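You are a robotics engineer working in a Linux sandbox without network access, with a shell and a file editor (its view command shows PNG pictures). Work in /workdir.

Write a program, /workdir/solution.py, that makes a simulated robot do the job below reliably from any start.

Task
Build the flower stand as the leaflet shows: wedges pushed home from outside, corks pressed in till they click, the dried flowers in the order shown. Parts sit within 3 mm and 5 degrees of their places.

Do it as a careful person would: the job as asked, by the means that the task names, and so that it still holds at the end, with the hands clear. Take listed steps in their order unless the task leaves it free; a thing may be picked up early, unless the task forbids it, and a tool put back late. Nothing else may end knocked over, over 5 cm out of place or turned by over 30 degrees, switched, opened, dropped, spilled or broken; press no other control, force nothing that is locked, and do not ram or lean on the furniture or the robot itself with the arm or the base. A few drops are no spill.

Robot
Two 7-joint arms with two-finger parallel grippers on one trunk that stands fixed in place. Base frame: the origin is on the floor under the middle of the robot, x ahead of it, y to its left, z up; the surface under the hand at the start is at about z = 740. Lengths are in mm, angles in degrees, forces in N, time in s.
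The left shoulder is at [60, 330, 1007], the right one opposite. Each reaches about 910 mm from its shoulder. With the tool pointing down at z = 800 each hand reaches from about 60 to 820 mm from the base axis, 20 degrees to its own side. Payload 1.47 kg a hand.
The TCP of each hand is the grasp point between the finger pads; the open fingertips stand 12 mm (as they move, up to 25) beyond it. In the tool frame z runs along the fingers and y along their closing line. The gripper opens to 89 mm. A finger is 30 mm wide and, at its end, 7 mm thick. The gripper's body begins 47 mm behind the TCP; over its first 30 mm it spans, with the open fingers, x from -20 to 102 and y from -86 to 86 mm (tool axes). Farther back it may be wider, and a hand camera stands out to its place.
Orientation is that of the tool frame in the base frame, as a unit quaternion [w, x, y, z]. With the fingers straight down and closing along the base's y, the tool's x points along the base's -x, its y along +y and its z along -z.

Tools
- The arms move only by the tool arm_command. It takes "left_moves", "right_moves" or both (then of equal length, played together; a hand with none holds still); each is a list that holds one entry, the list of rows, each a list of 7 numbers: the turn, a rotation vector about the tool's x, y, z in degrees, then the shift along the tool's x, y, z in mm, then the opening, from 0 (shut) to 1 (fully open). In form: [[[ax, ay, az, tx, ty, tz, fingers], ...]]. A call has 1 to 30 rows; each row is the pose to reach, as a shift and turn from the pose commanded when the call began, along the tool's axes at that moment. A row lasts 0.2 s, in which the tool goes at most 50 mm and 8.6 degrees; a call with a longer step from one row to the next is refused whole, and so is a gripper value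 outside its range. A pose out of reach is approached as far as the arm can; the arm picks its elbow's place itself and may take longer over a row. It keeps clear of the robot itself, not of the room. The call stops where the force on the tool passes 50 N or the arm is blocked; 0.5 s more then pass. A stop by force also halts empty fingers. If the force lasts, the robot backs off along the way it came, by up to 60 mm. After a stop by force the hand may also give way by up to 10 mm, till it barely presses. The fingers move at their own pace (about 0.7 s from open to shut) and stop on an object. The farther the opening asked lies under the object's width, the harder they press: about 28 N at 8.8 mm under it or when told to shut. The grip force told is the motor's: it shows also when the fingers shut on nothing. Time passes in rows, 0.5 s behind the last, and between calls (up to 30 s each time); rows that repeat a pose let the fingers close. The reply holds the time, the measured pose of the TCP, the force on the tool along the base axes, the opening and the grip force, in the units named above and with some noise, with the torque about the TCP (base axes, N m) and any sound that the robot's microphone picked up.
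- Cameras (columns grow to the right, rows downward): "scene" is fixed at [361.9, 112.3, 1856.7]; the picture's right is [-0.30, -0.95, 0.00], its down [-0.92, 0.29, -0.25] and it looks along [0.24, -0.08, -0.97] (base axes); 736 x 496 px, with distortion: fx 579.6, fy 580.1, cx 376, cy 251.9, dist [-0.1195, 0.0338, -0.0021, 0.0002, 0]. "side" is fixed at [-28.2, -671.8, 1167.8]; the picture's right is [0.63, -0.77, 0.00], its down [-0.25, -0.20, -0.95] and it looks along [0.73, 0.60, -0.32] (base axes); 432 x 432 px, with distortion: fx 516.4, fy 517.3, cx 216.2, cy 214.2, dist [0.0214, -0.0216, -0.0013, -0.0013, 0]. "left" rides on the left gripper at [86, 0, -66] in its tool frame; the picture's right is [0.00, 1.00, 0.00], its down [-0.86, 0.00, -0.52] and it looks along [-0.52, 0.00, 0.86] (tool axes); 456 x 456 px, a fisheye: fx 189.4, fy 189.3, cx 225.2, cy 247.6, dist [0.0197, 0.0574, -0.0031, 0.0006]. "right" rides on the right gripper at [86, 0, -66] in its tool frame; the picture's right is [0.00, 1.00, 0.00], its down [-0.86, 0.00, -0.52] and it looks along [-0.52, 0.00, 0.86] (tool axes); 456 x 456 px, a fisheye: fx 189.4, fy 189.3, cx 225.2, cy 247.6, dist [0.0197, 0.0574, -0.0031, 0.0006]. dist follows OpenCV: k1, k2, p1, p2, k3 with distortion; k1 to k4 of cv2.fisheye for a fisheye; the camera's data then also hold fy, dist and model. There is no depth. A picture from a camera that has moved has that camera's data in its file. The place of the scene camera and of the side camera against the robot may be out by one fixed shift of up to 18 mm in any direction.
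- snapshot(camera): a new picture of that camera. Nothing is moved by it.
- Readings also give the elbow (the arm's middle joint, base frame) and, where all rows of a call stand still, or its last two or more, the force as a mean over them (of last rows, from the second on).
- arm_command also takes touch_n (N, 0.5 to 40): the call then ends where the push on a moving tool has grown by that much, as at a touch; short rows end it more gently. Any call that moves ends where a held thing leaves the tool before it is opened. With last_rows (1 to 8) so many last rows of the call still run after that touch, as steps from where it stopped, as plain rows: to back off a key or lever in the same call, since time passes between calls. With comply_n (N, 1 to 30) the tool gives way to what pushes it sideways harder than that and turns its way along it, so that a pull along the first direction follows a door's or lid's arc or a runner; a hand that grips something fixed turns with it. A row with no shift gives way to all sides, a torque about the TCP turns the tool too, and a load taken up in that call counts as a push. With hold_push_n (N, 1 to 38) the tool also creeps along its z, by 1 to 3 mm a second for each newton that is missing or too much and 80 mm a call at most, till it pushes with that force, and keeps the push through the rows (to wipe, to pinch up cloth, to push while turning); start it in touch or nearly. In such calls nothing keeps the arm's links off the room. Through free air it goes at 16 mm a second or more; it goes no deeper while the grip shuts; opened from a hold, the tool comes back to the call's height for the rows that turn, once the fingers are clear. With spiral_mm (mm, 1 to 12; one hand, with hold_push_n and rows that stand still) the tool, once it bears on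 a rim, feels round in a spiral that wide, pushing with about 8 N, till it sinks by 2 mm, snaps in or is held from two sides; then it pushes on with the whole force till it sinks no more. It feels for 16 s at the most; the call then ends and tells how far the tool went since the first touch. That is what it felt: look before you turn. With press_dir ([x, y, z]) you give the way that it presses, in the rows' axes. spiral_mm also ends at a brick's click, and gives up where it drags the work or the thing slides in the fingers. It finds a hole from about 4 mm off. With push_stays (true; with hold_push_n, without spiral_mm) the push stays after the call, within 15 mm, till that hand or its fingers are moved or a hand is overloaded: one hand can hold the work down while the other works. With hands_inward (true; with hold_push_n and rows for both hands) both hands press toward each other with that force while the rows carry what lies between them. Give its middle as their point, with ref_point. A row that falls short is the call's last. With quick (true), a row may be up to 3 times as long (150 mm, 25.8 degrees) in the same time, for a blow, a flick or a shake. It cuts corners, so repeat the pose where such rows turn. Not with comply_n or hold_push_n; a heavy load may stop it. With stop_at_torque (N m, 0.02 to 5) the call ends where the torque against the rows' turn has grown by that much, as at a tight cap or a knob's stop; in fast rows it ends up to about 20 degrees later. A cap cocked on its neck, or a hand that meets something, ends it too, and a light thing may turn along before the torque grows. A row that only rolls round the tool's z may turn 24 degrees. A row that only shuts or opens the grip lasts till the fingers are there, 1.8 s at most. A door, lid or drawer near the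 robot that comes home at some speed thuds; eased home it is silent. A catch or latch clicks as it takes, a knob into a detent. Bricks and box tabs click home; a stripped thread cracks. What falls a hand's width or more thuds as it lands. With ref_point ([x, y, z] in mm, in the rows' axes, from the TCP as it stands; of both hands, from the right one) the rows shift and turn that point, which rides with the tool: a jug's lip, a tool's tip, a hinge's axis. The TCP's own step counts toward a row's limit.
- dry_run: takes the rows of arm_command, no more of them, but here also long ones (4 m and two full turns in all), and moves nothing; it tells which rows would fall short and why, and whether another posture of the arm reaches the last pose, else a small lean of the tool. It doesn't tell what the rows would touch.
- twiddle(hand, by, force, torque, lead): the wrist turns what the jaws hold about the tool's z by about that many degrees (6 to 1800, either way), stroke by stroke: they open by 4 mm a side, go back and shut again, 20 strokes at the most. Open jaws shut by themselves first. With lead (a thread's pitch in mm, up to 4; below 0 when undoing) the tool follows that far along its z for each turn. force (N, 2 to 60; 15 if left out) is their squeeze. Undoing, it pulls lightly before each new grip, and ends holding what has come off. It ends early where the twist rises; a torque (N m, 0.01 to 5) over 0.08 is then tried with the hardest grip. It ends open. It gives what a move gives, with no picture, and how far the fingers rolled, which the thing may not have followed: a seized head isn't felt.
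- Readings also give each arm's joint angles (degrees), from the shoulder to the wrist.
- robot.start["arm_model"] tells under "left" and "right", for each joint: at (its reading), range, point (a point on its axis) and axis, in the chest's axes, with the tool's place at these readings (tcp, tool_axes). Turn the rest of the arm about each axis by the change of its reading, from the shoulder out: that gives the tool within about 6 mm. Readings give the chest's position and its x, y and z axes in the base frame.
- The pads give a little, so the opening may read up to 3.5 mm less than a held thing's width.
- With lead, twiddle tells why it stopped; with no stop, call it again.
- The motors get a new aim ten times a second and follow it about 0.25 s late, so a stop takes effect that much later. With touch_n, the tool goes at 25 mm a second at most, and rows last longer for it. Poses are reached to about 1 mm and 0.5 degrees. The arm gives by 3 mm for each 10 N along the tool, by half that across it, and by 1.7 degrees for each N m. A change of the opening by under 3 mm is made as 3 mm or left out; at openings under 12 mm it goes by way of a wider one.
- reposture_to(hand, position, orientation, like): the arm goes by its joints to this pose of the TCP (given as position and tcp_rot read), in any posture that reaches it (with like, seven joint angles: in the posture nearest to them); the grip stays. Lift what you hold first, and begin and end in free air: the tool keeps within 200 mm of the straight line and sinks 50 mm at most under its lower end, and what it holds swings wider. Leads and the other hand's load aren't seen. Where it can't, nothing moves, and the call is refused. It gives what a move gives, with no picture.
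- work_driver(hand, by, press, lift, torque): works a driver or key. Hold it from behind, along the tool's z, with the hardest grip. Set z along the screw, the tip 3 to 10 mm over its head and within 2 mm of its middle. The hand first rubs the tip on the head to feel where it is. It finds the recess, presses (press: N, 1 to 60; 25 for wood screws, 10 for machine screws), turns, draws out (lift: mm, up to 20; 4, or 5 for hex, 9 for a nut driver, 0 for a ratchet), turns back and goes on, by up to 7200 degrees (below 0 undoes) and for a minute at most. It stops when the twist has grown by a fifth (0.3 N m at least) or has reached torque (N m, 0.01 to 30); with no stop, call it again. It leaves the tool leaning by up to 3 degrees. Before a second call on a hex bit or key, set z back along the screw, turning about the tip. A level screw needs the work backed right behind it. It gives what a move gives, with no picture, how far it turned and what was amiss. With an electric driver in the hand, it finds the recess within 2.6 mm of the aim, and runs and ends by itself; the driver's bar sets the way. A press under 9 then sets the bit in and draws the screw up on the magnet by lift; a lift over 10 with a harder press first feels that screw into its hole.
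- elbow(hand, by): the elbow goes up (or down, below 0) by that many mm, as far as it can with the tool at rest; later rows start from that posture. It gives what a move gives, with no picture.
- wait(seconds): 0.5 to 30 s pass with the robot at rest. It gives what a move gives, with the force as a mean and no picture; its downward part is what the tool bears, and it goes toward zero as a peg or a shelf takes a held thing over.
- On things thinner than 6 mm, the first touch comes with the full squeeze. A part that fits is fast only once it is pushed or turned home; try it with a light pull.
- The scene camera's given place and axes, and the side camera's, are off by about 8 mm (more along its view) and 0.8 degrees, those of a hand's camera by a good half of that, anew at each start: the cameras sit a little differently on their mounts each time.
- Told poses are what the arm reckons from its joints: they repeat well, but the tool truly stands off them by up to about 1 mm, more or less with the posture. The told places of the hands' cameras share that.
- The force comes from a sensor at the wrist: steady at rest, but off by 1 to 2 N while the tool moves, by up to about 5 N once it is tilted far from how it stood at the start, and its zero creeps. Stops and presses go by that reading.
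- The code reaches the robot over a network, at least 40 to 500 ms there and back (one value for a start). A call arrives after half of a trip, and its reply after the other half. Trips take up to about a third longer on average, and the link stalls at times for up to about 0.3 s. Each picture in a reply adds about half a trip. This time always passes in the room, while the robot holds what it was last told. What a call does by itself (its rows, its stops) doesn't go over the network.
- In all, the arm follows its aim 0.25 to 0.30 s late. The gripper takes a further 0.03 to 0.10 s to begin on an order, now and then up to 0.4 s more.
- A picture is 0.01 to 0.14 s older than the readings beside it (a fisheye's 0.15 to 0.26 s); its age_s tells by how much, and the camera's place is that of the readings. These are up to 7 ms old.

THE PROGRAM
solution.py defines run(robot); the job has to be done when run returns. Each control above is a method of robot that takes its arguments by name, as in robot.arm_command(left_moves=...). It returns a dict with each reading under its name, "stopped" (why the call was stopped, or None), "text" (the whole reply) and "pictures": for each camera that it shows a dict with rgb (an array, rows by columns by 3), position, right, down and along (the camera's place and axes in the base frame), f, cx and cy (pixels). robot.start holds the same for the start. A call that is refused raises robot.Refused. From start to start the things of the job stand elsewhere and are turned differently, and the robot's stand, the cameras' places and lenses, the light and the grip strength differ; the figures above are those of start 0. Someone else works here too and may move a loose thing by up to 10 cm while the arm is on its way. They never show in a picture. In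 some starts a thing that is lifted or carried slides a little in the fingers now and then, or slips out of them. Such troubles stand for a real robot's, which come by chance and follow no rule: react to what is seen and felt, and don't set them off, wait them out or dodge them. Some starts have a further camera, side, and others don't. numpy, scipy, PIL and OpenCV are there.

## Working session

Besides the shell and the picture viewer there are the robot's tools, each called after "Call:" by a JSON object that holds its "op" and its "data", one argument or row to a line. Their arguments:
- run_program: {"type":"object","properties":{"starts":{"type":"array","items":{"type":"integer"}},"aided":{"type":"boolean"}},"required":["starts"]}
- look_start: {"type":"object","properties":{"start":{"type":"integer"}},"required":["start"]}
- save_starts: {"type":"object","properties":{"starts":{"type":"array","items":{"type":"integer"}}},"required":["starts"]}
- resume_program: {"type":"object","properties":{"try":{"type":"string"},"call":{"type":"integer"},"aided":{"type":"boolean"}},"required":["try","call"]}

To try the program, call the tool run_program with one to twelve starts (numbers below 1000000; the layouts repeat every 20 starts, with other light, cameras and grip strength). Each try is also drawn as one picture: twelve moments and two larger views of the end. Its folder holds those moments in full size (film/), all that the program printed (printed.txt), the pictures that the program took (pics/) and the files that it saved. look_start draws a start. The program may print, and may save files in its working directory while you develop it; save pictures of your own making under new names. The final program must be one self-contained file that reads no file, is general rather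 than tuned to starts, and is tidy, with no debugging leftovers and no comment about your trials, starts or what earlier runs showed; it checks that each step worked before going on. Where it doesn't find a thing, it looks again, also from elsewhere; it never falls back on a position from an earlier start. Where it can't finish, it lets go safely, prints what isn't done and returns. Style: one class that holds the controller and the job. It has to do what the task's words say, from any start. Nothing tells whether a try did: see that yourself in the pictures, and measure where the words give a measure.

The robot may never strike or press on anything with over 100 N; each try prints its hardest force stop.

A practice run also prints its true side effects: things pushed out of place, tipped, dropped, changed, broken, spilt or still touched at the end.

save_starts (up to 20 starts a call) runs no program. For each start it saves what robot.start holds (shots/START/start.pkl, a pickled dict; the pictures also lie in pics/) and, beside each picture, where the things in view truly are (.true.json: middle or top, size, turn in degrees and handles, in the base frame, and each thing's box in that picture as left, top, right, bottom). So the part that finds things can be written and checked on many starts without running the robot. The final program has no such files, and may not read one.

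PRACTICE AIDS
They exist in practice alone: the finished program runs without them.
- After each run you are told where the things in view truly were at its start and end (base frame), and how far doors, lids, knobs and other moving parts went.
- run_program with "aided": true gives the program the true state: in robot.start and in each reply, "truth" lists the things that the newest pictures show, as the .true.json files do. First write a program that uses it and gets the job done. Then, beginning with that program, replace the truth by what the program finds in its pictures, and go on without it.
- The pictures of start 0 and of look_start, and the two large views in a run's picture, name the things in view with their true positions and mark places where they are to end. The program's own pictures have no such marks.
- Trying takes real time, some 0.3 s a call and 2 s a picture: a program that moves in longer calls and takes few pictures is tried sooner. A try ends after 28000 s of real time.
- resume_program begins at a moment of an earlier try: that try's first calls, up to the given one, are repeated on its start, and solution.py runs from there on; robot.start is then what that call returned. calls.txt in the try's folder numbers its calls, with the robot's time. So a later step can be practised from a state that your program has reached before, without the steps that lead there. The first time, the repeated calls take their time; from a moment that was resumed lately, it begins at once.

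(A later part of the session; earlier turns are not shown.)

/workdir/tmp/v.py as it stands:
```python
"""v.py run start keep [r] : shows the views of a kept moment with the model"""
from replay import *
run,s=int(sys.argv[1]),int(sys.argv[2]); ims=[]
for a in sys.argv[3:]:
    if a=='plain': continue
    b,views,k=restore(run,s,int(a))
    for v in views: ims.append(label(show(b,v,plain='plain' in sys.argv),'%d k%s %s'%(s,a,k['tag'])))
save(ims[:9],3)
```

```bash
cd /workdir; cat src/45_find.py; grep -h "laid out rail tray" runs/01[0-3]_*/log.txt | awk '$NF>0.25{print $(NF-2), $NF}' | sort -n | head -12
```

```text
    # ------------------------------------------------------------ searching pictures for things

    def cover(self, view, things, afresh=True):
        """Marks in the view how far away known things are, and which colour they account for."""
        eye, rays = view.pose[:3, 3], (self.rays[view.hand] @ view.pose[:3, :3].T).reshape(-1, 3)
        if afresh:
            to_table = (TABLE - eye[2]) / np.minimum(rays[:, 2], -1e-3)
            view.range = np.where(rays.any(1), self.depth(eye, rays, [view.gripper], 2.0), 0)
            beyond = eye[0] + to_table * rays[:, 0] < self.edge + 10
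            view.accounted = {colour: beyond & (colour in ('oak', 'walnut', 'slate', 'cream')) for colour in COLOURS}
        for thing in things:
            depth = self.depth(eye, rays, [thing], 2.0)
            view.range = np.minimum(view.range, depth + 4)
            view.accounted[thing.shape.colour] |= depth < np.inf

    def votes(self, view, colour, points):
        """Whether the view shows that colour at the points (1) or not (-1), and whether they are hidden from it."""
        rows, columns = view.rgb.shape[:2]
        pixels = self.project(view, points) + 0.5
        column = np.clip(pixels[..., 0], 0, columns - 1).astype(np.int32)
        row = np.clip(pixels[..., 1], 0, rows - 1).astype(np.int32)
        coarse = (row >> 1) * self.rays[view.hand].shape[1] + (column >> 1)
        distance = norm(points - view.pose[:3, 3].astype(points.dtype))
        seen, sharpness = view.range[coarse] > distance, np.minimum(1, 300 / distance) ** 4
        vote = self.colour_map(view, colour)[row, column]
        return sharpness * np.where(seen & ~(view.accounted[colour][coarse] & (vote > 0)), vote, 0), sharpness * ~seen

    def silhouette(self, model, poses, views, step=1):
        """For each pose, how much more of the thing's area shows its colour than not, and how much of it counts."""
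        poses, (gain, counted) = poses.astype(np.float32), np.zeros((2, len(poses)))
        points = carry_all(poses, model.faces.points[::step].astype(np.float32))
        normals = step * model.faces.normals[::step].astype(np.float32) @ poses[:, :3, :3].transpose(0, 2, 1)
        for view in views:
            areas = np.maximum(dot(normals, unit(view.pose[:3, 3].astype(np.float32) - points)), 0)
            vote, hidden = self.votes(view, model.colour, points)
            gain += dot(areas, vote - 0.1 * hidden)
            counted += dot(areas, np.abs(vote))
        return gain, counted

    def coloured_points(self, colour, views, points):
        """Those of the points at which the views agree on that colour."""
        votes = np.array([self.votes(view, colour, points)[0] for view in views])
        return points[votes.sum(0) > 0.3 * np.abs(votes).sum(0) + min(0.55, 0.25 * len(views))]

    def best_views(self, views, point, count):
        """The nearest views that have the point in the picture."""
        views = [view for view in views if self.in_picture(view, self.project(view, point))]
        return sorted(views, key=lambda view: norm(view.pose[:3, 3] - point))[:count]

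    def guess_poses(self, kind, rest, seeds, count):
        """Random poses in that way of resting which put some point of the thing on one of the seeds."""
        model, random = SHAPES[kind], self.random
        poses = motions(np.zeros((count, 3)), np.outer(random.uniform(0, 360, count), Z)) @ rest
        anchors = model.middle + 0.8 * (random.choice(model.faces.points, count) - model.middle)
        poses[:, :3, 3] = random.choice(seeds, count) - dot(poses[:, :3, :3], anchors[:, None])
        lowest = poses[:, 2, 3] + carry(rest, model.corners)[:, 2].min()
        level = TABLE + model.levels[np.abs(lowest[:, None] - TABLE - model.levels).argmin(1)]
        poses[:, 2, 3] += np.where((lowest < level + 10) | (kind in FLAT_THINGS), level - lowest, 0)
        return poses

    def sunk(self, kind, poses):
        """For each pose of a thing, how deep it would lie in the table or in the base of a tray."""
        corners = carry_all(poses, SHAPES[kind].corners)
        floor = np.full(corners.shape[:2], TABLE)
        for tray in self.known() * (kind not in LARGE_THINGS):
            if 'tray' in tray.kind:
                floor[(np.abs(carry(inverse(tray.pose), corners)[..., :2]) < (126, 116)).all(-1)] = TABLE + 8
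        return np.maximum(0, (floor - corners[..., 2]).max(1))

    def climb(self, kind, poses, views, sizes, tilting):
        """Improves each pose by random steps of falling size, for the thing's silhouette to match the views."""
        model, trials = SHAPES[kind], 20
        for size in sizes:
            steps = self.random.normal(size=(len(poses), trials, 6)) * self.random.random((len(poses), trials, 1))
            steps[:, 0] = steps[:, :trials // 2, 2:5] = 0
            steps = size * model.span * steps.reshape(-1, 6) * [1, 1, kind not in FLAT_THINGS, tilting, tilting, 1]
            tried = np.repeat(poses, trials, 0)
            middles = carry_all(tried, model.middle[None])[:, 0]
            tried[:, :3, 3] -= middles
            tried = motions(middles + steps[:, :3], steps[:, 3:] * 80 / model.span) @ tried
            tried[:, 2, 3] += self.sunk(kind, tried)
            gains = self.silhouette(model, tried, views, 2 if size > 0.1 else 1)[0].reshape(-1, trials)
            poses = tried[np.arange(len(poses)) * trials + gains.argmax(1)]
        order = np.argsort(-gains.max(1))
        return poses[order], gains.max(1)[order]

    @staticmethod
    def distinct(model, poses, share=0.5):
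        """The poses without those that are much like an earlier one."""
        kept = []
        for place in poses:
            corners = carry_all(place @ model.symmetries, model.corners)
            if all(norm(corners - carry(other, model.corners)).max(1).min() > share * model.span for other in kept):
                kept.append(place)
        return np.array(kept)

    def at_rest(self, kind, place, within):
        """The pose of rest on a level surface that is near this pose, if there is one."""
        model = SHAPES[kind]
        ups = (model.rests[:, None] @ model.symmetries)[..., 2, :3].reshape(-1, 3)
        if len(model.symmetries) > 2:
            ups = (model.rests @ turn(Z, 180 - heading(place[2])))[:, 2, :3]
        up = ups[np.argmax(ups @ place[2, :3])]
        if up @ place[2, :3] > np.cos(np.radians(6 + 150 / model.span)):
            place = about(carry(place, model.middle), tip_onto(place[:3, :3] @ up, Z)) @ place
            corners = carry(place, model.corners)
            gaps = TABLE + model.levels - corners[:, 2].min()
            if kind not in LARGE_THINGS and not any(
                    (np.abs(carry(inverse(thing.pose), corners)) < thing.shape.corners.max(0))[:, :2].all(1).any()
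                    for thing in self.known() if thing.kind in LARGE_THINGS):
                gaps, within = gaps[:1], 2 * within
            place = moved(place, Z * gaps[np.abs(gaps).argmin()])
            if np.abs(gaps).min() < within and self.sunk(kind, place[None])[0] < 3:
                return place
        return None

    def rate(self, thing, views, free, stages, others):
        """Fits a thing to the views, and notes how well its edges and its colour then agree with them."""
        thing.edges = self.agreement(self.fit([thing], views, [free], stages, others), [thing])
        gain, counted = self.silhouette(thing.shape, thing.pose[None], views)
        thing.fill = gain[0] / (counted[0] + 30)
        thing.score = (thing.edges + 0.3 * thing.fill + 0.07 * thing.level - 0.15 * (thing.pose[2, 2] < -0.5)
                       - 0.15 * (self.sunk(thing.kind, thing.pose[None])[0] > 4))
        return thing

    def try_pose(self, kind, place, level, views, others):
        """Fits a thing to the views from this pose, level or free to tilt."""
        thing = Record(kind=kind, shape=SHAPES[kind], pose=place, level=level)
        shifts, turns = ((4, 4, 0.1), (0.03, 0.03, 6)) if level else (3, 6)
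        stages = WIDE_STAGES if kind in LARGE_THINGS else COLOUR_STAGES if kind == 'tube' else STAGES
        return self.rate(thing, views, freedom([thing], pose(self.middle(thing)), shifts, turns), stages, others)

    def along_stalk(self, model, place, views):
        """The pose of a flower that lies with its head there, and its stalk where the views show a thin line."""
        head = (model.neck + model.radius) / 2 * Z
        poses = motions(np.tile(carry(place, head), (240, 1)), np.outer(np.arange(0, 360, 1.5), Z))
        poses = poses @ model.rests[1] @ pose(-head)
        line = carry_all(poses, np.outer(np.linspace(5, model.neck - 5, 25), Z))
        beside, ridges = 5 * poses[:, None, :3, 1], 0
        for view in views:
            left, middle, right = (sample(view.shades, self.project(view, line + side * beside)) for side in (-1, 0, 1))
            ridges += np.clip(dot(middle - left, middle - right), 0, 0.005).sum(1)
        return poses[np.argmax(ridges)]

    def lettering(self, place, views):
        """How much lighter a lying sign is near its top, where the lettering is, than at its foot."""
        top = np.array([(x, 2 * np.sign(place[2, 1]), z) for x in range(-12, 13, 2) for z in range(22, 27)])
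        bands, lighter = carry(place, [top, top * (1, 1, -1) + 30 * Z]), 0
        for view in views:
            upper, lower = sample(view.shades, self.project(view, bands))[..., 0].mean(1)
            lighter += np.clip((upper - lower) / (upper + lower + 1e-6), -0.2, 0.2) / apart(view.pose, place) ** 2
        return lighter

    def tint_mismatch(self, place, views, others):
        """How badly a tube at about this pose accounts for the green in the views, which grows with each glass wall."""
        middle, mismatch = carry(place, SHAPES['tube'].middle), 0
        grid = np.mgrid[-65:66:1.3, -19.5:20:1.3].reshape(2, -1).T
        for view in views:
            eye = view.pose[:3, 3]
            across = unit(np.cross(middle - eye, place[:3, 2]))
            points = middle + grid @ (unit(np.cross(across, middle - eye)), across)
            rays, pixels = unit(points - eye), self.project(view, points)
            bare = self.in_picture(view, pixels) & (self.depth(eye, rays, [*others, view.gripper], 1.5) == np.inf)
            if bare.sum() > 200:
                green = np.clip(sample(view.tints, pixels[None])[0, bare] @ (-0.15, 1, 0), -0.05, 0.15)
                poses = np.array([moved(place, along * place[:3, 2] + aside * across)
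                                  for along in range(-5, 6) for aside in np.linspace(-1.5, 1.5, 5)])
                walls = tube_walls(carry_all(inverse(poses), eye[None]), rays[bare] @ poses[:, :3, :3])
                match = (unit(walls - walls.mean(1, keepdims=True)) @ unit(green - green.mean())).max()
                mismatch += np.log(1 - match ** 2)
        return mismatch

    def right_way_round(self, thing, views, others):
        """A lying sign or a loose tube as it was found, or turned end over end if the views speak for that."""
        place, upright = thing.pose @ about(thing.shape.middle, turn(Y, 180)), thing.pose[2, 2] > 0.9
        if thing.kind == 'sign' and abs(place[2, 2]) < 0.7 and self.lettering(thing.pose, views) < 0:
            thing.pose = place
        if thing.kind == 'tube' and not (upright and thing.pose[2, 3] > TABLE + 4):
            as_found, turned_over = (self.tint_mismatch(way, views, others) for way in (thing.pose, place))
            self.log('tube ends %.2f' % (turned_over - as_found))  #DBG
            if turned_over + 0.25 * upright < as_found:
                return self.try_pose('tube', place, thing.level, views, others)
        return thing

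    def best_fit(self, kind, seeds, views, others):
        """The pose in which a thing of that kind best accounts for the coloured points."""
        model, flat, poses = SHAPES[kind], kind in FLAT_THINGS, []
        for rest in model.rests:
            guesses = self.guess_poses(kind, rest, seeds, 300)
            poses += list(guesses[np.argsort(-self.silhouette(model, guesses, views, 3)[0])[:4]])
        poses, gains = self.climb(kind, np.array(poses), views, (0.35, 0.25, 0.2, 0.12), False)
        poses = self.distinct(model, poses[gains >= gains[0] - 0.5 * abs(gains[0])])[:6]
        if kind in LARGE_THINGS:
            poses, gains = self.climb(kind, poses[:2], views, (0.25, 0.2, 0.15, 0.1, 0.1, 0.07, 0.05), False)
            place = self.at_rest(kind, poses[0], 12)
            fits = [self.try_pose(kind, poses[0] if place is None else place, place is not None, views, others)]
            fits += [self.try_pose(kind, fits[0].pose @ other, fits[0].level, views, others)
                     for other in LOOK_ALIKES[kind.split()[-1]]]
            if flat or max(thing.edges for thing in fits) > self.sure:
                return max(fits, key=lambda thing: thing.score)
        poses = self.distinct(model, [*poses, *[poses[0] @ about(model.middle, turn(axis, 180)) for axis in (X, Y, Z)]])
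        poses, gains = self.climb(kind, poses, views, (0.2, 0.12, 0.08, 0.05), False)
        tilted, more = self.climb(kind, poses[:3], views, (0.25, 0.2, 0.15, 0.1, 0.07, 0.05), True)
        poses, gains, fits = np.r_[poses, tilted], np.r_[gains, more], []
        places = list(self.distinct(model, poses[gains >= gains.max() - 0.25 * abs(gains.max())], 0.25)[:8])
        places += [thing.was for thing in self.of_kind(kind) if thing.pose is None and thing.was is not None
                   and norm(seeds - carry(thing.was, model.middle)).min() < model.span]
        if kind in FLOWERS:
            places.append(self.along_stalk(model, places[0], views))
        for place in places:
            fits.append(self.try_pose(kind, place, False, views, others))
            place = self.at_rest(kind, fits[-1].pose, 5)
            if place is not None:
                fits.append(self.try_pose(kind, place, True, views, others))
        return self.right_way_round(max(fits, key=lambda thing: thing.score), views, others)

    def search(self, kind, count, views, known, points):
        """Looks among the points for so many things of a kind that are none of the known things."""
        model, found, doubtful = SHAPES[kind], [], []
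        seeds = self.coloured_points(model.colour, views, points)
        for _ in range(count + 4):
            if len(found) == count or len(seeds) < 2:
                break
            crowd = cKDTree(seeds).query_ball_point(seeds, model.span, return_length=True)
            middle = seeds[np.argmax(crowd * np.interp(seeds[:, 0] - self.edge, (380, 460), (1, 0.1)))]
            near = norm(seeds - middle) < 1.2 * model.span
            chosen = self.best_views(views, middle.astype(float), 10 if kind in FLAT_THINGS else 6)
            thing = self.best_fit(kind, seeds[near], chosen, [*known, *found])
            self.log('search', kind, len(seeds), near.sum(), carry(thing.pose, model.middle).round(1), 'fill %.2f edges %.2f' % (thing.fill, thing.edges), thing.level)  #DBG
            if thing.fill > 0.3 and thing.edges > self.sure:
                found.append(thing)
                for view in views:
                    self.cover(view, [thing], afresh=False)
                seeds = self.coloured_points(model.colour, views, seeds)
            else:
                doubtful += [thing] * bool(thing.fill > 0 and thing.edges + 0.1 * thing.fill > 0.8 * self.sure)
                seeds = seeds[~near]
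        for thing in sorted(doubtful, key=lambda each: -each.score):
            if len(found) < count and all(norm(self.middle(thing) - self.middle(each)) > model.span for each in found):
                found.append(thing)
                for view in views:
                    self.cover(view, [thing], afresh=False)
        return found

    @staticmethod
    def middle(thing):
        return carry(thing.pose, thing.shape.middle)
-0.06 0.58
0.28 0.44
0.43 0.50
0.46 0.53
0.52 0.54
0.53 0.51
0.54 0.52
0.57 0.49
0.59 0.52
0.59 0.57
0.60 0.55
0.61 0.57
```

```bash
cd /workdir; for f in runs/01[0-3]_*/log.txt; do grep -m1 "search parts tray" $f | awk -v f=$f '{print $(NF-3), $(NF-1), f}'; done | sort -n | head -6; grep -h "laid out sign" runs/01[0-3]_*/log.txt | awk '{print $NF, $(NF-2)}' | sort -n | head -12 | tr '\n' ';'; echo; W=200 ./lg.py 13 116 880 1215 q | cut -c1-200 | grep -v "sight plinth" | head -120
```

```text
-0.03 0.10 runs/013_start108/log.txt
0.64 0.54 runs/012_start82/log.txt
0.65 0.54 runs/011_start79/log.txt
0.67 0.51 runs/012_start99/log.txt
0.70 0.53 runs/012_start84/log.txt
0.72 0.51 runs/013_start114/log.txt
0.00 -0.41;0.00 -0.57;0.06 -1.20;0.08 0.01;0.10 -0.98;0.13 -1.01;0.13 0.28;0.16 -0.01;0.16 -0.14;0.16 -0.64;0.16 -0.79;0.16 -0.81;
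901 k71 confirm cork edges 0.55 fill 0.71 moved 0.6
 confirm cork (544.9 -141.1 752.6) y-86 t62L
936 k72 tray parts tray [0.44] [-0.9 -0. -0.]
 search cork 254 239 [569.2 -429.7 752.6] fill 0.90 edges 0.51 True
 inspect cork (569.2 -429.7 752.6) y41 t62L
 PLAN cork right seat 1 cost 4.1 grasp 16 [569. -430. 753.]
942 k73 confirm cork edges 0.65 fill 0.82 moved 0.7
 confirm cork (569.7 -429.3 752.6) y47 t62L
960 k74 slid 0.43 0.46 [0.3 -0.4 1.] [0. -3.4 0.]
 sight 0.59 0.55 moved 0.7 plin 0.57/31 pale 0.68/62 post 0.42/40 tube 0.06/4 tube 0.07/5 cork 0.63/45 cork 0.39/16 wedg 0.40/18 cork 0.43/25
964 lowered cork left 3.1 [0. 0. 0.]
967 k75 sight 0.63 0.61 moved 0.6 plin 0.76/78 pale 0.72/121 post 0.43/27 tube 0.27/12 tube 0.19/13 cork 0.54/52 cork 0.21/19 cork 0.61/56 cork 0.37/26 wedg 0.27/10 wedg 0.06/0
 check cork 0.54/0.87
972 k76 sight 0.63 0.61 moved 1.8 plin 0.78/90 pale 0.58/138 dark 0.56/39 post 0.41/59 post 0.51/31 tube 0.31/11 tube 0.27/12 tube 0.14/13 tube 0.06/3 cork 0.58/40 cork 0.74/49 cork 0.61/51 cork 0.72/
 check cork 0.58/0.86
984 pressed 38 True
 PLAN lavender right seat 0 cost 17.7 grasp 2 [704. -297. 890.]
995 k77 confirm lavender edges 0.70 fill 0.74 moved 0.3
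 confirm lavender (701.5 -297.5 829.3) y157 t2 ERR[-0.5 -0.5 -0.7 y0 t-0]
1015 k78 sight skipped 0
 beside [18.4 26.1 35.7 inf 13.9 inf] [67, 22, 0, 0, 172, 214]
1018 k79 sight 0.42 0.41 moved 5.4 plin 0.36/15 pale 0.54/47 post 0.22/32 tube 0.06/10 cork 0.30/7 cork 0.58/36 wedg 0.23/13 lave 0.23/41
1021 k80 sight skipped 0
 beside [17.7 inf 35.7 inf 13.9 inf] [71, 20, 0, 0, 172, 206]
1024 k81 sight 0.46 0.40 moved 1.6 plin 0.46/14 pale 0.56/46 dark 0.65/15 post 0.20/31 tube 0.10/9 cork 0.43/7 cork 0.53/36 wedg 0.23/13 lave 0.23/41
1033 lowered lavender left 0.5 [0. 0. 0.]
1036 k82 sight 0.44 0.41 moved 0.7 plin 0.63/24 pale 0.47/39 dark 0.20/11 post 0.11/30 lave 0.50/52 tube 0.05/3 tube 0.06/5 cork 0.11/8 cork 0.56/53 wedg 0.04/19
 check lave 0.50/0.80
 PLAN billy button right seat 0 cost 5.1 grasp 2 [703. -186. 878.]
1051 k83 confirm billy button edges 0.69 fill 0.69 moved 0.2
 confirm billy button (701.5 -185.2 818.8) y107 t2 ERR[-0.5 -0.2 -0.2 y0 t0]
1072 k84 sight skipped 46
 beside [7.9 inf 25.9 inf 13.8 inf] [192, 64, 58, 0, 309, 334]
1074 k85 sight 0.45 0.42 moved 1.1 plin 0.01/9 pale 0.63/46 dark 0.64/11 post 0.17/18 lave 0.44/47 tube 0.14/10 cork 0.24/3 cork 0.51/32 wedg 0.23/13 bill 0.15/30
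1083 lowered billy button left 1.1 [0. 0. 0.]
1086 k86 sight 0.39 0.37 0.18 moved 1.2 plin 0.48/39 pale 0.52/63 dark 0.26/19 post 0.12/24 lave 0.09/47 bill 0.37/42 tube 0.07/11 tube 0.23/6 tube 0.08/13 cork 0.51/56 cork 0.54/36 cork 0.21/14 wedg 
 check bill 0.37/0.63
 PLAN globe amaranth right seat 0 cost 3.3 grasp 2 [703. -353. 879.]
1094 k87 confirm globe amaranth edges 0.67 fill 0.78 moved 0.7
 confirm globe amaranth (701.1 -354.6 819.4) y-95 t2 ERR[-0.9 -1.6 -0.6 y0 t-0]
1107 k88 sight 0.34 0.31 0.23 moved 0.7 plin 0.41/15 pale 0.53/35 dark 0.58/8 post 0.15/21 lave 0.20/47 tube 0.05/6 cork 0.35/30 wedg 0.24/9 glob 0.11/30
1115 lowered globe amaranth left 0.6 [0. 0. 0.]
1118 k89 sight 0.45 0.41 moved 1.1 plin 0.49/52 pale 0.50/70 dark 0.25/24 post 0.14/20 post 0.01/1 lave 0.50/46 bill 0.43/44 glob 0.39/42 tube 0.07/13 tube 0.09/11 tube 0.02/4 tube 0.20/11 cork 0.45/3
 check glob 0.39/0.77
 PLAN bunny tail right seat 0 cost 3.5 grasp 2 [703. -242. 886.]
1124 k90 confirm bunny tail edges 0.53 fill 0.58 moved 0.6
 confirm bunny tail (700.9 -242.3 825.5) y-92 t2 ERR[-1.1 -1.3 -0.5 y0 t-0]
1135 k91 sight 0.46 0.43 moved 0.3 plin 0.47/30 pale 0.56/48 dark 0.68/14 post 0.10/18 lave 0.55/51 bill 0.45/40 tube 0.08/7 tube 0.05/6 cork 0.33/27 cork 0.41/27 bunn 0.10/33
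1140 lowered bunny tail left 70.7 [0. 0. 0.]
1142 k92 sight 0.44 0.42 moved 0.5 plin 0.49/29 pale 0.54/47 dark 0.70/14 post 0.09/18 lave 0.53/51 bill 0.39/40 tube 0.08/7 tube 0.08/7 cork 0.34/26 cork 0.35/28 bunn 0.12/33
1147 lowered bunny tail left 70.8 [0. 0. 0.]
1148 k93 sight 0.45 0.42 moved 0.7 plin 0.50/29 pale 0.54/49 dark 0.68/14 post 0.08/18 lave 0.51/51 bill 0.45/40 tube 0.04/7 tube 0.10/7 cork 0.35/27 cork 0.36/28 bunn 0.10/33
1154 lowered bunny tail left 46.7 [3.3 -3.8 0.]
1156 k94 sight 0.43 0.41 moved 0.3 plin 0.54/30 pale 0.55/49 dark 0.69/15 post 0.07/18 lave 0.53/51 bill 0.34/40 tube 0.04/7 tube 0.08/7 cork 0.29/32 cork 0.37/27 bunn 0.10/33
1158 k95 sight 0.44 0.42 moved 0.0 plin 0.50/30 pale 0.54/50 dark 0.69/14 post 0.09/18 lave 0.53/51 bill 0.36/40 tube 0.06/7 tube 0.09/7 cork 0.38/28 cork 0.35/29 bunn 0.09/33
1163 lowered bunny tail left 70.8 [-3.3 3.8 0.]
1165 k96 sight 0.42 0.39 moved 0.3 plin 0.46/28 pale 0.53/44 dark 0.67/13 post 0.08/18 lave 0.49/51 bill 0.37/37 tube 0.04/7 tube 0.08/7 cork 0.32/22 cork 0.32/29 bunn 0.11/33
1167 k97 sight 0.45 0.42 moved 0.9 plin 0.54/30 pale 0.52/49 dark 0.66/14 post 0.09/18 lave 0.56/51 bill 0.37/40 tube 0.05/7 tube 0.08/7 cork 0.35/26 cork 0.38/28 bunn 0.11/33
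1172 lowered bunny tail left 71.0 [3.8 3.3 0.]
1173 k98 sight 0.45 0.42 moved 0.7 plin 0.46/18 pale 0.55/45 dark 0.67/14 post 0.05/18 lave 0.52/51 bill 0.48/40 tube 0.02/5 tube 0.13/7 cork 0.35/20 cork 0.34/29 wedg 0.14/3 bunn 0.11/33
1176 k99 sight 0.46 0.43 moved 0.4 plin 0.52/31 pale 0.55/47 dark 0.68/14 post 0.09/18 lave 0.49/51 bill 0.44/40 tube 0.06/7 tube 0.09/7 cork 0.34/26 cork 0.41/28 bunn 0.12/33
1181 lowered bunny tail left 66.7 [-3.8 -3.3 0.]
1182 k100 sight 0.47 0.44 moved 0.5 plin 0.51/34 pale 0.59/49 dark 0.70/14 post 0.10/19 lave 0.48/51 bill 0.40/40 glob 0.49/11 tube 0.17/7 tube 0.08/7 cork 0.35/27 cork 0.40/25 cork 0.25/2 bunn 0.11/3
1185 k101 sight 0.45 0.43 moved 0.4 plin 0.51/30 pale 0.55/48 dark 0.68/14 post 0.08/18 lave 0.53/51 bill 0.40/40 tube 0.04/6 tube 0.10/7 cork 0.44/24 cork 0.34/28 bunn 0.10/33
1190 lowered bunny tail left 46.7 [6.5 -7.6 0.]
1192 k102 sight 0.45 0.41 moved 0.6 plin 0.45/22 pale 0.56/51 dark 0.62/16 post 0.08/18 lave 0.53/50 bill 0.35/40 glob 0.51/12 tube 0.02/5 tube 0.15/7 cork 0.37/29 cork 0.39/27 wedg 0.25/3 bunn 0.10/3
1195 k103 sight 0.47 0.44 moved 0.3 plin 0.54/30 pale 0.55/48 dark 0.69/14 post 0.08/18 lave 0.55/51 bill 0.41/40 tube 0.05/6 tube 0.13/7 cork 0.36/27 cork 0.40/25 bunn 0.10/33
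1200 lowered bunny tail left 70.8 [-6.5 7.6 0.]
1201 SETBACK the bunny tail does not go in
 PLAN bunny tail right seat None cost 22.8 grasp 10 [542. -29. 1015.] park [713. -28. 741.]
```

```bash
cd /workdir; W=200 ./lg.py 13 116 0 1040 q | grep "sight plinth\|PLAN\|drag" | cut -c1-110 | awk '{printf "%s\n",$0}' | tail -42
```

```text
 sight plinth (509.3 26.2 750.9) y-83 t0L ERR[0.3 -1.8 -0.1 y0 t0] | wedge (448.5 159.6 933.0) y98 t0L ERR[0.5
 sight plinth (510.0 26.3 750.8) y-83 t0L ERR[1.0 -1.7 -0.2 y0 t0] | wedge (513.2 141.8 840.4) y97 t0L ERR[0.2
 sight plinth (510.0 26.3 750.9) y-83 t0L ERR[1.0 -1.7 -0.1 y0 t0] | wedge (541.6 -77.4 840.3) y-83 t0 ERR[1.6
 sight plinth (510.7 27.2 750.3) y-83 t0L ERR[1.7 -0.8 -0.7 y0 t0] | wedge (542.5 -77.2 839.7) y-82 t0 ERR[2.5
 sight plinth (510.4 27.7 750.4) y-82 t0L ERR[1.4 -0.3 -0.6 y1 t0] | wedge (542.5 -77.6 839.8) y-82 t0 ERR[2.5
 sight plinth (508.9 27.3 750.5) y-83 t0L ERR[-0.1 -0.7 -0.5 y0 t0] | wedge (540.6 -76.9 839.8) y-83 t1 ERR[0.
 sight plinth (509.0 27.4 750.5) y-83 t0L ERR[0.0 -0.6 -0.5 y0 t0] | wedge (540.4 -75.8 839.7) y-83 t1 ERR[0.4
 PLAN tube right seat 2 cost 4.1 grasp 17 [549. -456. 752.]
 sight plinth (509.9 26.8 750.7) y-83 t0L ERR[0.9 -1.2 -0.3 y0 t0] | tube (530.0 6.9 885.4) y143 t0L ERR[-1.0 
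 sight plinth (509.4 27.2 751.1) y-83 t0L ERR[0.4 -0.8 0.1 y0 t0] | wedge (540.7 -75.1 840.9) y-83 t0 ERR[0.7 
 PLAN tube right seat 1 cost 4.4 grasp 17 [689. -443. 752.]
 sight plinth (510.1 26.9 750.7) y-83 t0L ERR[1.1 -1.1 -0.3 y0 t0] | tube (525.8 50.9 885.5) y158 t0L ERR[-0.2
 sight plinth (509.4 27.5 751.2) y-83 t0L ERR[0.4 -0.5 0.2 y0 t0] | wedge (541.1 -77.0 840.8) y-83 t0 ERR[1.1 
 PLAN tube right seat 3 cost 1.9 grasp 0 [723. -403. 786.]
 sight plinth (509.6 25.9 750.6) y-83 t0L ERR[0.6 -2.1 -0.4 y0 t0] | tube (536.1 -33.9 886.3) y-83 t0L ERR[1.1
 sight plinth (509.3 26.1 750.6) y-83 t0L ERR[0.3 -1.9 -0.4 y0 t0] | tube (536.9 -38.4 884.7) y-83 t0L ERR[0.9
 sight plinth (509.4 26.2 750.6) y-83 t0L ERR[0.4 -1.8 -0.4 y0 t0] | wedge (540.7 -75.8 839.9) y-83 t0 ERR[0.7
 PLAN tube right seat 0 cost 4.3 grasp 2 [743. -318. 786.]
 sight plinth (509.4 26.8 751.0) y-83 t0L ERR[0.4 -1.2 -0.0 y0 t0] | tube (519.4 95.5 885.5) y112 t1L ERR[1.4 
 sight plinth (509.8 26.8 750.9) y-83 t0L ERR[0.8 -1.2 -0.1 y0 t0] | wedge (541.3 -76.9 840.3) y-83 t0 ERR[1.3
 PLAN cork right seat 3 cost 3.9 grasp 17 [458. -320. 753.]
 sight plinth (510.3 27.2 750.4) y-83 t0L ERR[1.3 -0.8 -0.6 y0 t0] | cork (536.0 -36.5 873.2) y142 t0L
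 sight plinth (508.8 28.3 751.0) y-83 t0L ERR[-0.2 0.3 -0.0 y0 t0] | wedge (540.5 -76.5 840.2) y-83 t0 ERR[-0.
 sight plinth (509.4 27.4 750.7) y-83 t0L ERR[0.4 -0.6 -0.3 y0 t0] | wedge (541.1 -76.5 839.9) y-83 t0 ERR[0.1
 PLAN cork right seat 0 cost 1.2 grasp 4 [527. -194. 758.]
 sight plinth (509.3 26.4 750.6) y-83 t0L ERR[0.3 -1.6 -0.4 y0 t0] | cork (519.9 94.9 872.0) y-98 t0L
 sight plinth (509.4 26.6 750.8) y-83 t0L ERR[0.4 -1.4 -0.2 y0 t0] | wedge (540.7 -77.2 840.1) y-83 t0 ERR[0.7
 sight plinth (509.4 26.6 750.7) y-83 t0L ERR[0.4 -1.4 -0.3 y0 t0] | wedge (540.7 -77.2 840.1) y-83 t0 ERR[0.7
 PLAN cork right seat 2 cost 1.1 grasp 4 [532. -273. 758.]
 sight plinth (508.6 25.9 750.4) y-83 t0L ERR[-0.4 -2.1 -0.6 y0 t0] | cork (528.9 8.2 872.1) y-113 t0L
 sight plinth (508.8 25.9 750.5) y-83 t0L ERR[-0.2 -2.1 -0.5 y0 t0] | wedge (540.7 -77.8 839.8) y-83 t0 ERR[-0
 sight plinth (509.2 25.8 750.3) y-83 t0L ERR[0.2 -2.2 -0.7 y0 t0] | wedge (540.6 -78.0 839.6) y-83 t0 ERR[-0.
 PLAN cork right seat None cost 23.6 grasp 23 [545. -141. 753.] park [570. -429. 752.]
 PLAN cork right seat 1 cost 4.1 grasp 16 [569. -430. 753.]
 sight plinth (509.7 25.6 750.7) y-82 t0L ERR[0.7 -2.4 -0.3 y1 t0] | cork (524.3 49.9 873.0) y-68 t0L
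 sight plinth (509.4 25.1 750.5) y-83 t0L ERR[0.4 -2.9 -0.5 y0 t0] | wedge (541.2 -78.2 839.9) y-83 t0 ERR[0.2
 sight plinth (510.2 26.7 750.7) y-83 t0L ERR[1.2 -1.3 -0.3 y0 t0] | wedge (541.6 -76.0 840.1) y-83 t0 ERR[0.6
 PLAN lavender right seat 0 cost 17.7 grasp 2 [704. -297. 890.]
 sight plinth (515.1 24.5 751.0) y-80 t0L ERR[8.1 -45.5 -0.0 y-0 t0] | lavender (525.1 -11.7 981.8) y-53 t0 ER
 sight plinth (516.7 24.7 751.0) y-80 t0L ERR[9.7 -45.3 0.0 y0 t0] | lavender (530.8 -13.3 981.8) y-50 t0 ERR[
 sight plinth (517.1 24.2 751.0) y-80 t0L ERR[10.1 -45.8 -0.0 y0 t0] | wedge (554.2 -77.8 840.3) y-80 t0 ERR[9
 PLAN billy button right seat 0 cost 5.1 grasp 2 [703. -186. 878.]
```

```bash
cd /workdir; W=200 ./lg.py 13 116 968 1020 T | cut -c1-200; ./py tmp/v.py 13 116 76 79 82
```

```text
972 #384 r r15 [530.7 48.1 930.3] l12 T [-0.04, -0.02, 0.04] w 0.0
#385Lr  k76 sight 0.63 0.61 moved 1.8 plin 0.78/90 pale 0.58/138 dark 0.56/39 post 0.41/59 post 0.51/31 tube 0.31/11 tube 0.27/12 tube 0.14/13 tube 0.06/3 cork 0.58/40 cork 0.74/49 cork 0.61/51 cork 0
 sight plinth (510.2 26.7 750.7) y-83 t0L ERR[1.2 -1.3 -0.3 y0 t0] | wedge (541.6 -76.0 840.1) y-83 t0 ERR[0.6 1.0 0.1 y0 t0]
 check cork 0.58/0.86
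976 #386 r r10 t3 [522.4 51.5 891.8] l12 T [-0.03, -0.03, 0.04] w 0.0 TOUCH10
978 #387 r r4 hold_push_n=16 [524.5 52.1 890.5] l12 F [0.7, -0.4, 15.1] T [-0.12, -0.16, 0.04] w 0.0
980 #388 r r4 hold_push_n=27 [526.4 52.1 889.3] l11 F [1.8, -1.2, 25.9] T [-0.19, -0.29, 0.04] w 0.0
981 #389 r r4 hold_push_n=38 [528.8 51.1 888.] l10 F [3.3, -1.7, 35.5] T [-0.22, -0.46, 0.04] w 0.0 snap
984 #390 r r7 [520. 48.6 907.5] l12 T [-0.03, -0.01, 0.05] w 0.0
 pressed 38 True
 PLAN lavender right seat 0 cost 17.7 grasp 2 [704. -297. 890.]
986 #391 r r1 [519.5 48.3 932.2] l12 T [-0.02, -0.03, 0.04] w 16.0
989 #392 r repost [637.2 -195.9 943.4] l50 T [-0.16, -0.14, 0.05] w 16.0
993 #393 r repost [632.7 -267.9 946.] l74 T [-0.1, -0.18, 0.03] w 16.0
995 #394 r r4 [632.2 -267. 870.6] l73 T [-0.12, -0.22, 0.04] w 16.0
#395Lr  k77 confirm lavender edges 0.70 fill 0.74 moved 0.3
 confirm lavender (701.5 -297.5 829.3) y157 t2 ERR[-0.5 -0.5 -0.7 y0 t-0]
999 #396 r r12 t3 [684.9 -289.8 853.5] l74 T [-0.11, -0.17, -0.04] w 16.0
1000 #397 r r1 [684.6 -290. 853.6] l74 T [-0.11, -0.2, 0.03] w 2.8
1002 #398 r r5 [684.1 -289.9 898.6] l74 T [-0.11, -0.2, 0.03] w 2.8
1004 #399 r r7 [683.9 -290.3 1048.7] l74 F [-0.4, 0.0, -1.5] T [-0.13, -0.24, 0.04] w 2.8
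1007 #400 r repost [680.1 -296.5 991.6] l49 T [-0.13, -0.09, 0.04] w 2.8
1010 #401 r repost [592.1 -139.7 902.3] l10 T [-0.04, -0.06, 0.04] w 2.8
1013 #402 r repost [531.6 80.1 1057.9] l75 T [-0.07, -0.05, 0.09] w 2.8
1015 #403 r r4 [531.5 80.2 981.9] l75 T [-0.08, -0.06, 0.1] w 2.8
#404Lr  k78 sight skipped 0
 beside [18.4 26.1 35.7 inf 13.9 inf] [67, 22, 0, 0, 172, 214]
1018 #405 r r4 [536.8 -26.4 1005.9] l75 T [-0.07, -0.05, 0.07] w 2.8
#406Lr  k79 sight 0.42 0.41 moved 5.4 plin 0.36/15 pale 0.54/47 post 0.22/32 tube 0.06/10 cork 0.30/7 cork 0.58/36 wedg 0.23/13 lave 0.23/41
 sight plinth (515.1 24.5 751.0) y-80 t0L ERR[8.1 -45.5 -0.0 y-0 t0] | lavender (525.1 -11.7 981.8) y-53 t0 ERR[0.1 -0.7 -1.2 y0 t-1]
```

View /workdir/tmp/o.png

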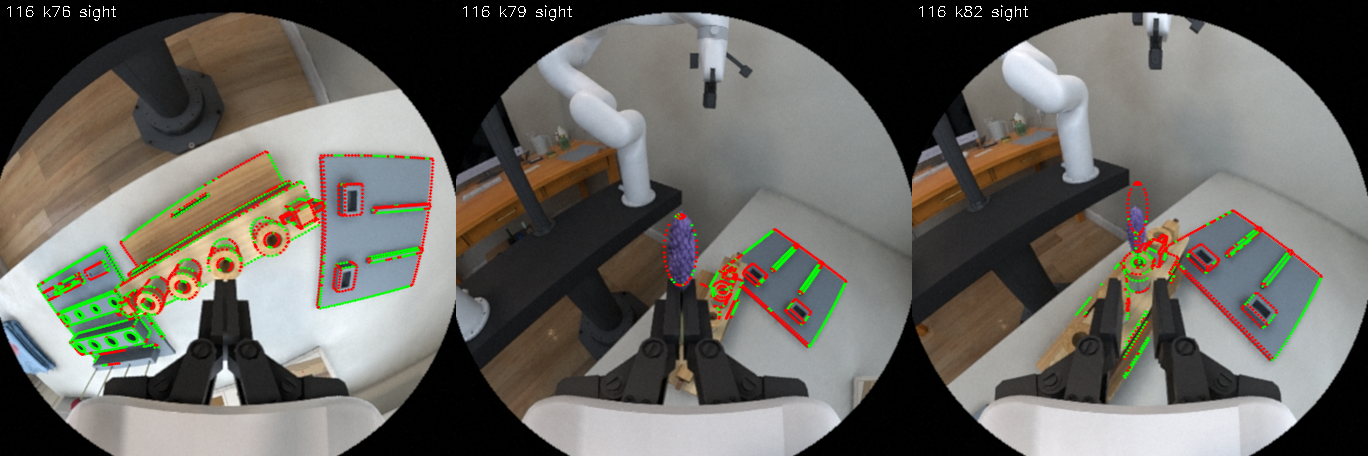

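```bash
cd /workdir; cat src/32_move.py; W=200 ./lg.py 13 116 1000 1016 j | cut -c1-200
```

```text
    # ------------------------------------------------------------ moving

    def tool(self, hand):
        axes = Rotation.from_quat(np.roll(self.state[hand + '_tcp_rot'], -1)).as_matrix()
        return pose(self.state[hand + '_position'], axes)

    def joints(self, hand):
        return np.array(self.state[hand + '_joint angles'])

    def width(self, hand):
        return self.state[hand + '_grip_width']

    def force(self, hand):
        return np.array(self.state[hand + '_wrist_force'])

    def command(self, control, **arguments):
        """Makes a call that moves the robot, and follows what the hand holds."""
        self.state = control(**arguments)
        self.after_call(control, arguments)  #DBG
        self.clicked |= any(sound in str(self.state.get('heard')) for sound in ('snap', 'click'))
        if self.load:
            hand, thing = self.load.hand, self.load.thing
            if 'left the tool' in (self.state['stopped'] or ''):
                self.state = {**self.robot.wait(seconds=1), 'stopped': self.state['stopped']}
            thing.pose = self.tool(hand) @ inverse(self.load.grasp.pose)
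            if self.width(hand) < 1.4:
                self.load = None
                self.lose(thing)
                raise RuntimeError(f'the {thing.kind} slipped out of the fingers')
            if self.width(hand) < self.load.grasp.least - 1:
                self.load.grasp.least, self.load.handicap = 0, 60
                raise RuntimeError(f'the {thing.kind} has turned in the fingers')

    def go(self, hand, *goals, pace=44.0, **options):
        """Moves the tool straight from goal to goal, by so many mm a row; returns how far it ends from the last."""
        steps, last = [], self.tool(hand)
        for goal in goals:
            count = int(max(apart(last, goal) / pace, norm(turn_between(last, goal)) / 7.8)) + 1
            steps, last = steps + [blend(last, goal, (k + 1) / count) for k in range(count)], goal
        steps += [last] * (len(steps) > 1 and not options)
        for some in np.array_split(steps, (len(steps) + 25) // 26):
            start = self.tool(hand)
            rows = [[*turn_between(start, step), *(inverse(start) @ step)[:3, 3], self.openings[hand] / WIDEST]
                    for step in some]
            self.command(self.robot.arm_command, **{hand + '_moves': [np.round(rows, 3).tolist()]}, **options)
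            if self.state['stopped'] or apart(self.tool(hand), some[-1]) > 5:
                break
        return apart(self.tool(hand), last)

    def grip(self, hand, opening):
        self.openings[hand] = opening
        self.go(hand, self.tool(hand))

    def feel(self, hand, force, *goals):
        """Goes slowly from goal to goal till the tool meets something; returns how far it ends from the last."""
        return self.go(hand, *goals, pace=5, touch_n=force)

    def push_down(self, hand, force, aside=np.zeros(3), **options):
        tool = self.tool(hand)
        self.go(hand, *[moved(tool, aside * share) for share in (0.4, 0.8, 1, 1)], hold_push_n=force,
                press_dir=(-tool[2, :3]).round(4).tolist(), **options)

    def ground(self):
        """A height map of the table, the leaflet and the arms' mounts, with room for whatever stands beside the kit."""
        x, y = (np.arange(size) + corner for size, corner in zip(MAP_SIZE, MAP_CORNER))
        leaflet = max(self.edge, 400) + EDGE_TO_LEAFLET
        slope = TABLE + 1.7 * (x - leaflet)
        ahead = np.select([x < 175, x < self.edge - 3, x < leaflet + 35], [TABLE, 0, TABLE], slope)
        beside = np.select([y < min(self.breadth, default=-500) - 100, y > max([395, *self.breadth]) + 200],
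                           [TABLE + 60, 2000], 0)
        heights = np.maximum(ahead[:, None].astype(np.float32), beside.astype(np.float32))
        for hand in HANDS:
            cv2.circle(heights, (self.shoulder(hand)[:2] - MAP_CORNER)[::-1].astype(int).tolist(), 115, 1090, -1)
        return heights.ravel()

    def relief(self, things):
        """Height maps of the ground and these things; each has them wider by a further margin."""
        heights = self.ground()
        for thing in things:
            points = carry(thing.pose, thing.shape.cloud).astype(np.float32)
            np.maximum.at(heights, cells(points), points[:, 2])
        maps = [cv2.morphologyEx(heights.reshape(MAP_SIZE), cv2.MORPH_CLOSE, np.ones((3, 3)))]
        for size in (3, 5, 7, 13):
            maps.append(cv2.dilate(maps[-1], cv2.getStructuringElement(cv2.MORPH_ELLIPSE, (size, size))))
        return maps

    @staticmethod
    def headroom(heights, poses, cloud):
        """For each pose, how far the cloud stays above the height map."""
        points = carry_all(np.asarray(poses, np.float32), cloud)
        return (points[..., 2] - heights.ravel()[cells(points)]).min(1)

    def arm_room(self, heights, hand, joints):
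        """For each posture, how far the wrist and the forearm stay above the height map."""
        elbows, wrists = self.forward(hand, joints)[3][:, [3, 5], None].transpose(1, 0, 2, 3)
        points = np.concatenate([wrists + share * (elbows - wrists) + ARM_GIRTH
                                 for share in (0, 0.15, 0.3, 0.5, 0.75, 1)], 1)
        return (points[..., 2] - heights.ravel()[cells(points)]).min(1)

    def bulk(self, hand):
        """Points on the gripper and on what it holds, in the tool's frame."""
        loaded = self.load and self.load.hand == hand
        widths = round(self.width(hand)), round(self.width(hand) if loaded else self.openings[hand])
        cloud = gripper_cloud(max(widths), min(widths))
        if loaded:
            cloud = np.r_[cloud, carry(inverse(self.load.grasp.pose), self.load.thing.shape.cloud[::5])]
        return cloud.astype(np.float32)

    def obstacles(self):
        return self.known(self.load.thing) if self.load else self.known()

    def safe_height(self):
        """The height to keep above while things stand in unknown places."""
        heights = [thing.shape.corners[:, 2].max() + 25 for thing in self.things if thing.pose is None]
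        return TABLE + max(heights, default=0)

    def nearness(self, hand, joints):
        """For each posture of this arm, how far it is from the other arm."""
        bones = []
        for side, angles in ((hand, joints), (other_hand(hand), self.joints(other_hand(hand))[None])):
            frame, tcp, _, points = self.forward(side, angles)
            camera = tcp + frame @ (95, 0, -60)
            chain = np.stack([points[:, 3], points[:, 5], tcp - 200 * frame[..., 2], tcp, camera], 1)
            bones.append(np.concatenate([chain[:, 1:] + share * (chain[:, :-1] - chain[:, 1:])
                                         for share in (0, 0.33, 0.67)], 1))
        return norm(bones[0][:, :, None] - bones[1][0]).min((1, 2))

    def ascent(self, hand, start, joints):
        """Poses and postures straight above this one; higher up they draw in where the arm is too short."""
        inward = unit((self.shoulder(hand) - start[:3, 3]) * (1, 1, 0))
        poses, postures, pulls = [start], [joints], np.array([0, 8, 16, 28])
        for step in range(12):
            options = [moved(poses[-1], 25 * Z + pull * inward) for pull in pulls]
            found, strain = self.postures(hand, options, postures[-1])
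            best = np.argmin(strain + (0.1 if step > 1 else 2) * pulls)
            if np.isinf(strain[best]) or poses[-1][2, 3] > 1150:
                break
            poses, postures = poses + [options[best]], postures + [found[best]]
        return np.array(poses), np.array(postures)

    def route(self, hand, goal, by_rows):
        """The way to a pose: up, across as low as is clear, and down; by rows if no joint has to swing far."""
        (joints,), (strain,) = self.postures(hand, [goal])
        if np.isinf(strain):
            raise RuntimeError('a pose is out of reach')
        ups, leaving = self.ascent(hand, self.tool(hand), self.joints(hand))
        downs, coming = self.ascent(hand, goal, joints)
        heights, cloud, routes = self.relief(self.obstacles())[-1], self.bulk(hand), []
        lowest = [carry_all(poses, cloud)[..., 2].min(1) for poses in (ups, downs)]
        for level in self.safe_height() + np.arange(0, 400, 15):
            up, down = (min(np.searchsorted(low, level), len(low) - 1) for low in lowest)
            postures, change = np.linspace(leaving[up], coming[down], 41), np.abs(coming[down] - leaving[up])
            across = self.tool_poses(hand, postures)
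            across[:, :3, 3] += np.linspace((ups[up] - across[0])[:3, 3], (downs[down] - across[-1])[:3, 3], 41)
            room = min(self.headroom(heights, across, cloud).min(), self.arm_room(heights, hand, postures).min() + 10)
            plain = by_rows and postures[:, 5].min() > 15 and change[2] < 25 and change[4] < 70 and abs(joints[6]) < 160
            routes.append(Record(room=room, plain=plain, up=ups[:up + 1], across=across, down=downs[down::-1],
                                 postures=np.r_[postures, coming[:down]]))
            if room > 15:
                break
        return max(routes, key=lambda route: route.room)

    def follow(self, hand, *goals):
        """Goes by rows through free air; returns whether the hand got there, and backs off if it met something."""
        if not goals or self.go(hand, *goals) < 4:
            return True
        if 'force' in (self.state['stopped'] or '') or norm(self.force(hand)) > 8:
            self.go(hand, moved(self.tool(hand), 40 * Z), pace=15)
            raise RuntimeError('the hand met something on its way')
        return False

    def swing(self, hand, poses, postures):
        """Goes through these poses by the joints, in pieces that are nearly straight; by rows where that is refused."""
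        points = poses[:, :3, 3]
        stray = norm(points - np.linspace(points[0], points[-1], len(points))).max()
        marks = np.linspace(0, len(poses) - 1, 2 + int(np.sqrt(stray / 35))).astype(int)
        for first, last in zip(marks, marks[1:]):
            try:
                self.command(self.robot.reposture_to, hand=hand, position=points[last].tolist(),
                             orientation=np.roll(Rotation.from_matrix(poses[last, :3, :3]).as_quat(), 1).tolist(),
                             like=postures[last].tolist())
            except self.robot.Refused:
                self.log('REFUSED', hand, points[first].round(), points[last].round(), self.joints(hand).round(), postures[last].round(), len(marks) - 1)  #DBG
                self.follow(hand, *thin_out(poses[first:last + 1]))
            if apart(self.tool(hand), poses[last]) > 15:
                break

    def travel(self, hand, goal, by_rows=True):
        """Takes the hand to a pose in free air."""
        route = self.route(hand, goal, by_rows)
        if goal is not AT_EASE[hand]:
            if route.room < 0:
                self.rest(hand)
                raise RuntimeError('there is no clear way')
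            if self.nearness(hand, route.postures).min() < ARMS_APART:
                self.rest(other_hand(hand))
        up, across, down = map(thin_out, (route.up, route.across, route.down))
        if route.plain:
            if not self.follow(hand, *up, route.up[-1], *across, route.down[0], *down, goal):
                self.travel(hand, goal, False)
            return
        self.follow(hand, *up or route.up)
        self.swing(hand, route.across, route.postures)
        if apart(self.tool(hand), route.down[0]) > 5 or not self.follow(hand, *down):
            raise RuntimeError('the hand did not get there')

    def rest(self, hand):
        if apart(self.tool(hand), AT_EASE[hand]) > 20:
            self.travel(hand, AT_EASE[hand])
1000 #397 r r1 [684.6 -290. 853.6] l74 J [26 28 -14 121 -131 46 159] w 2.8
1002 #398 r r5 [684.1 -289.9 898.6] l74 J [26 22 -14 122 -128 43 153] w 2.8
1004 #399 r r7 [683.9 -290.3 1048.7] l74 J [25 5 -15 120 -113 35 127] F [-0.4, 0.0, -1.5] w 2.8
1007 #400 r repost [680.1 -296.5 991.6] l49 J [20 18 -5 103 -56 55 50] w 2.8
1010 #401 r repost [592.1 -139.7 902.3] l10 J [14 30 6 86 -1 75 -28] w 2.8
1013 #402 r repost [531.6 80.1 1057.9] l75 J [8 44 18 67 59 96 -111] w 2.8
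1015 #403 r r4 [531.5 80.2 981.9] l75 J [8 48 18 71 57 92 -118] w 2.8
#404Lr  k78 sight skipped 0
 beside [18.4 26.1 35.7 inf 13.9 inf] [67, 22, 0, 0, 172, 214]
```

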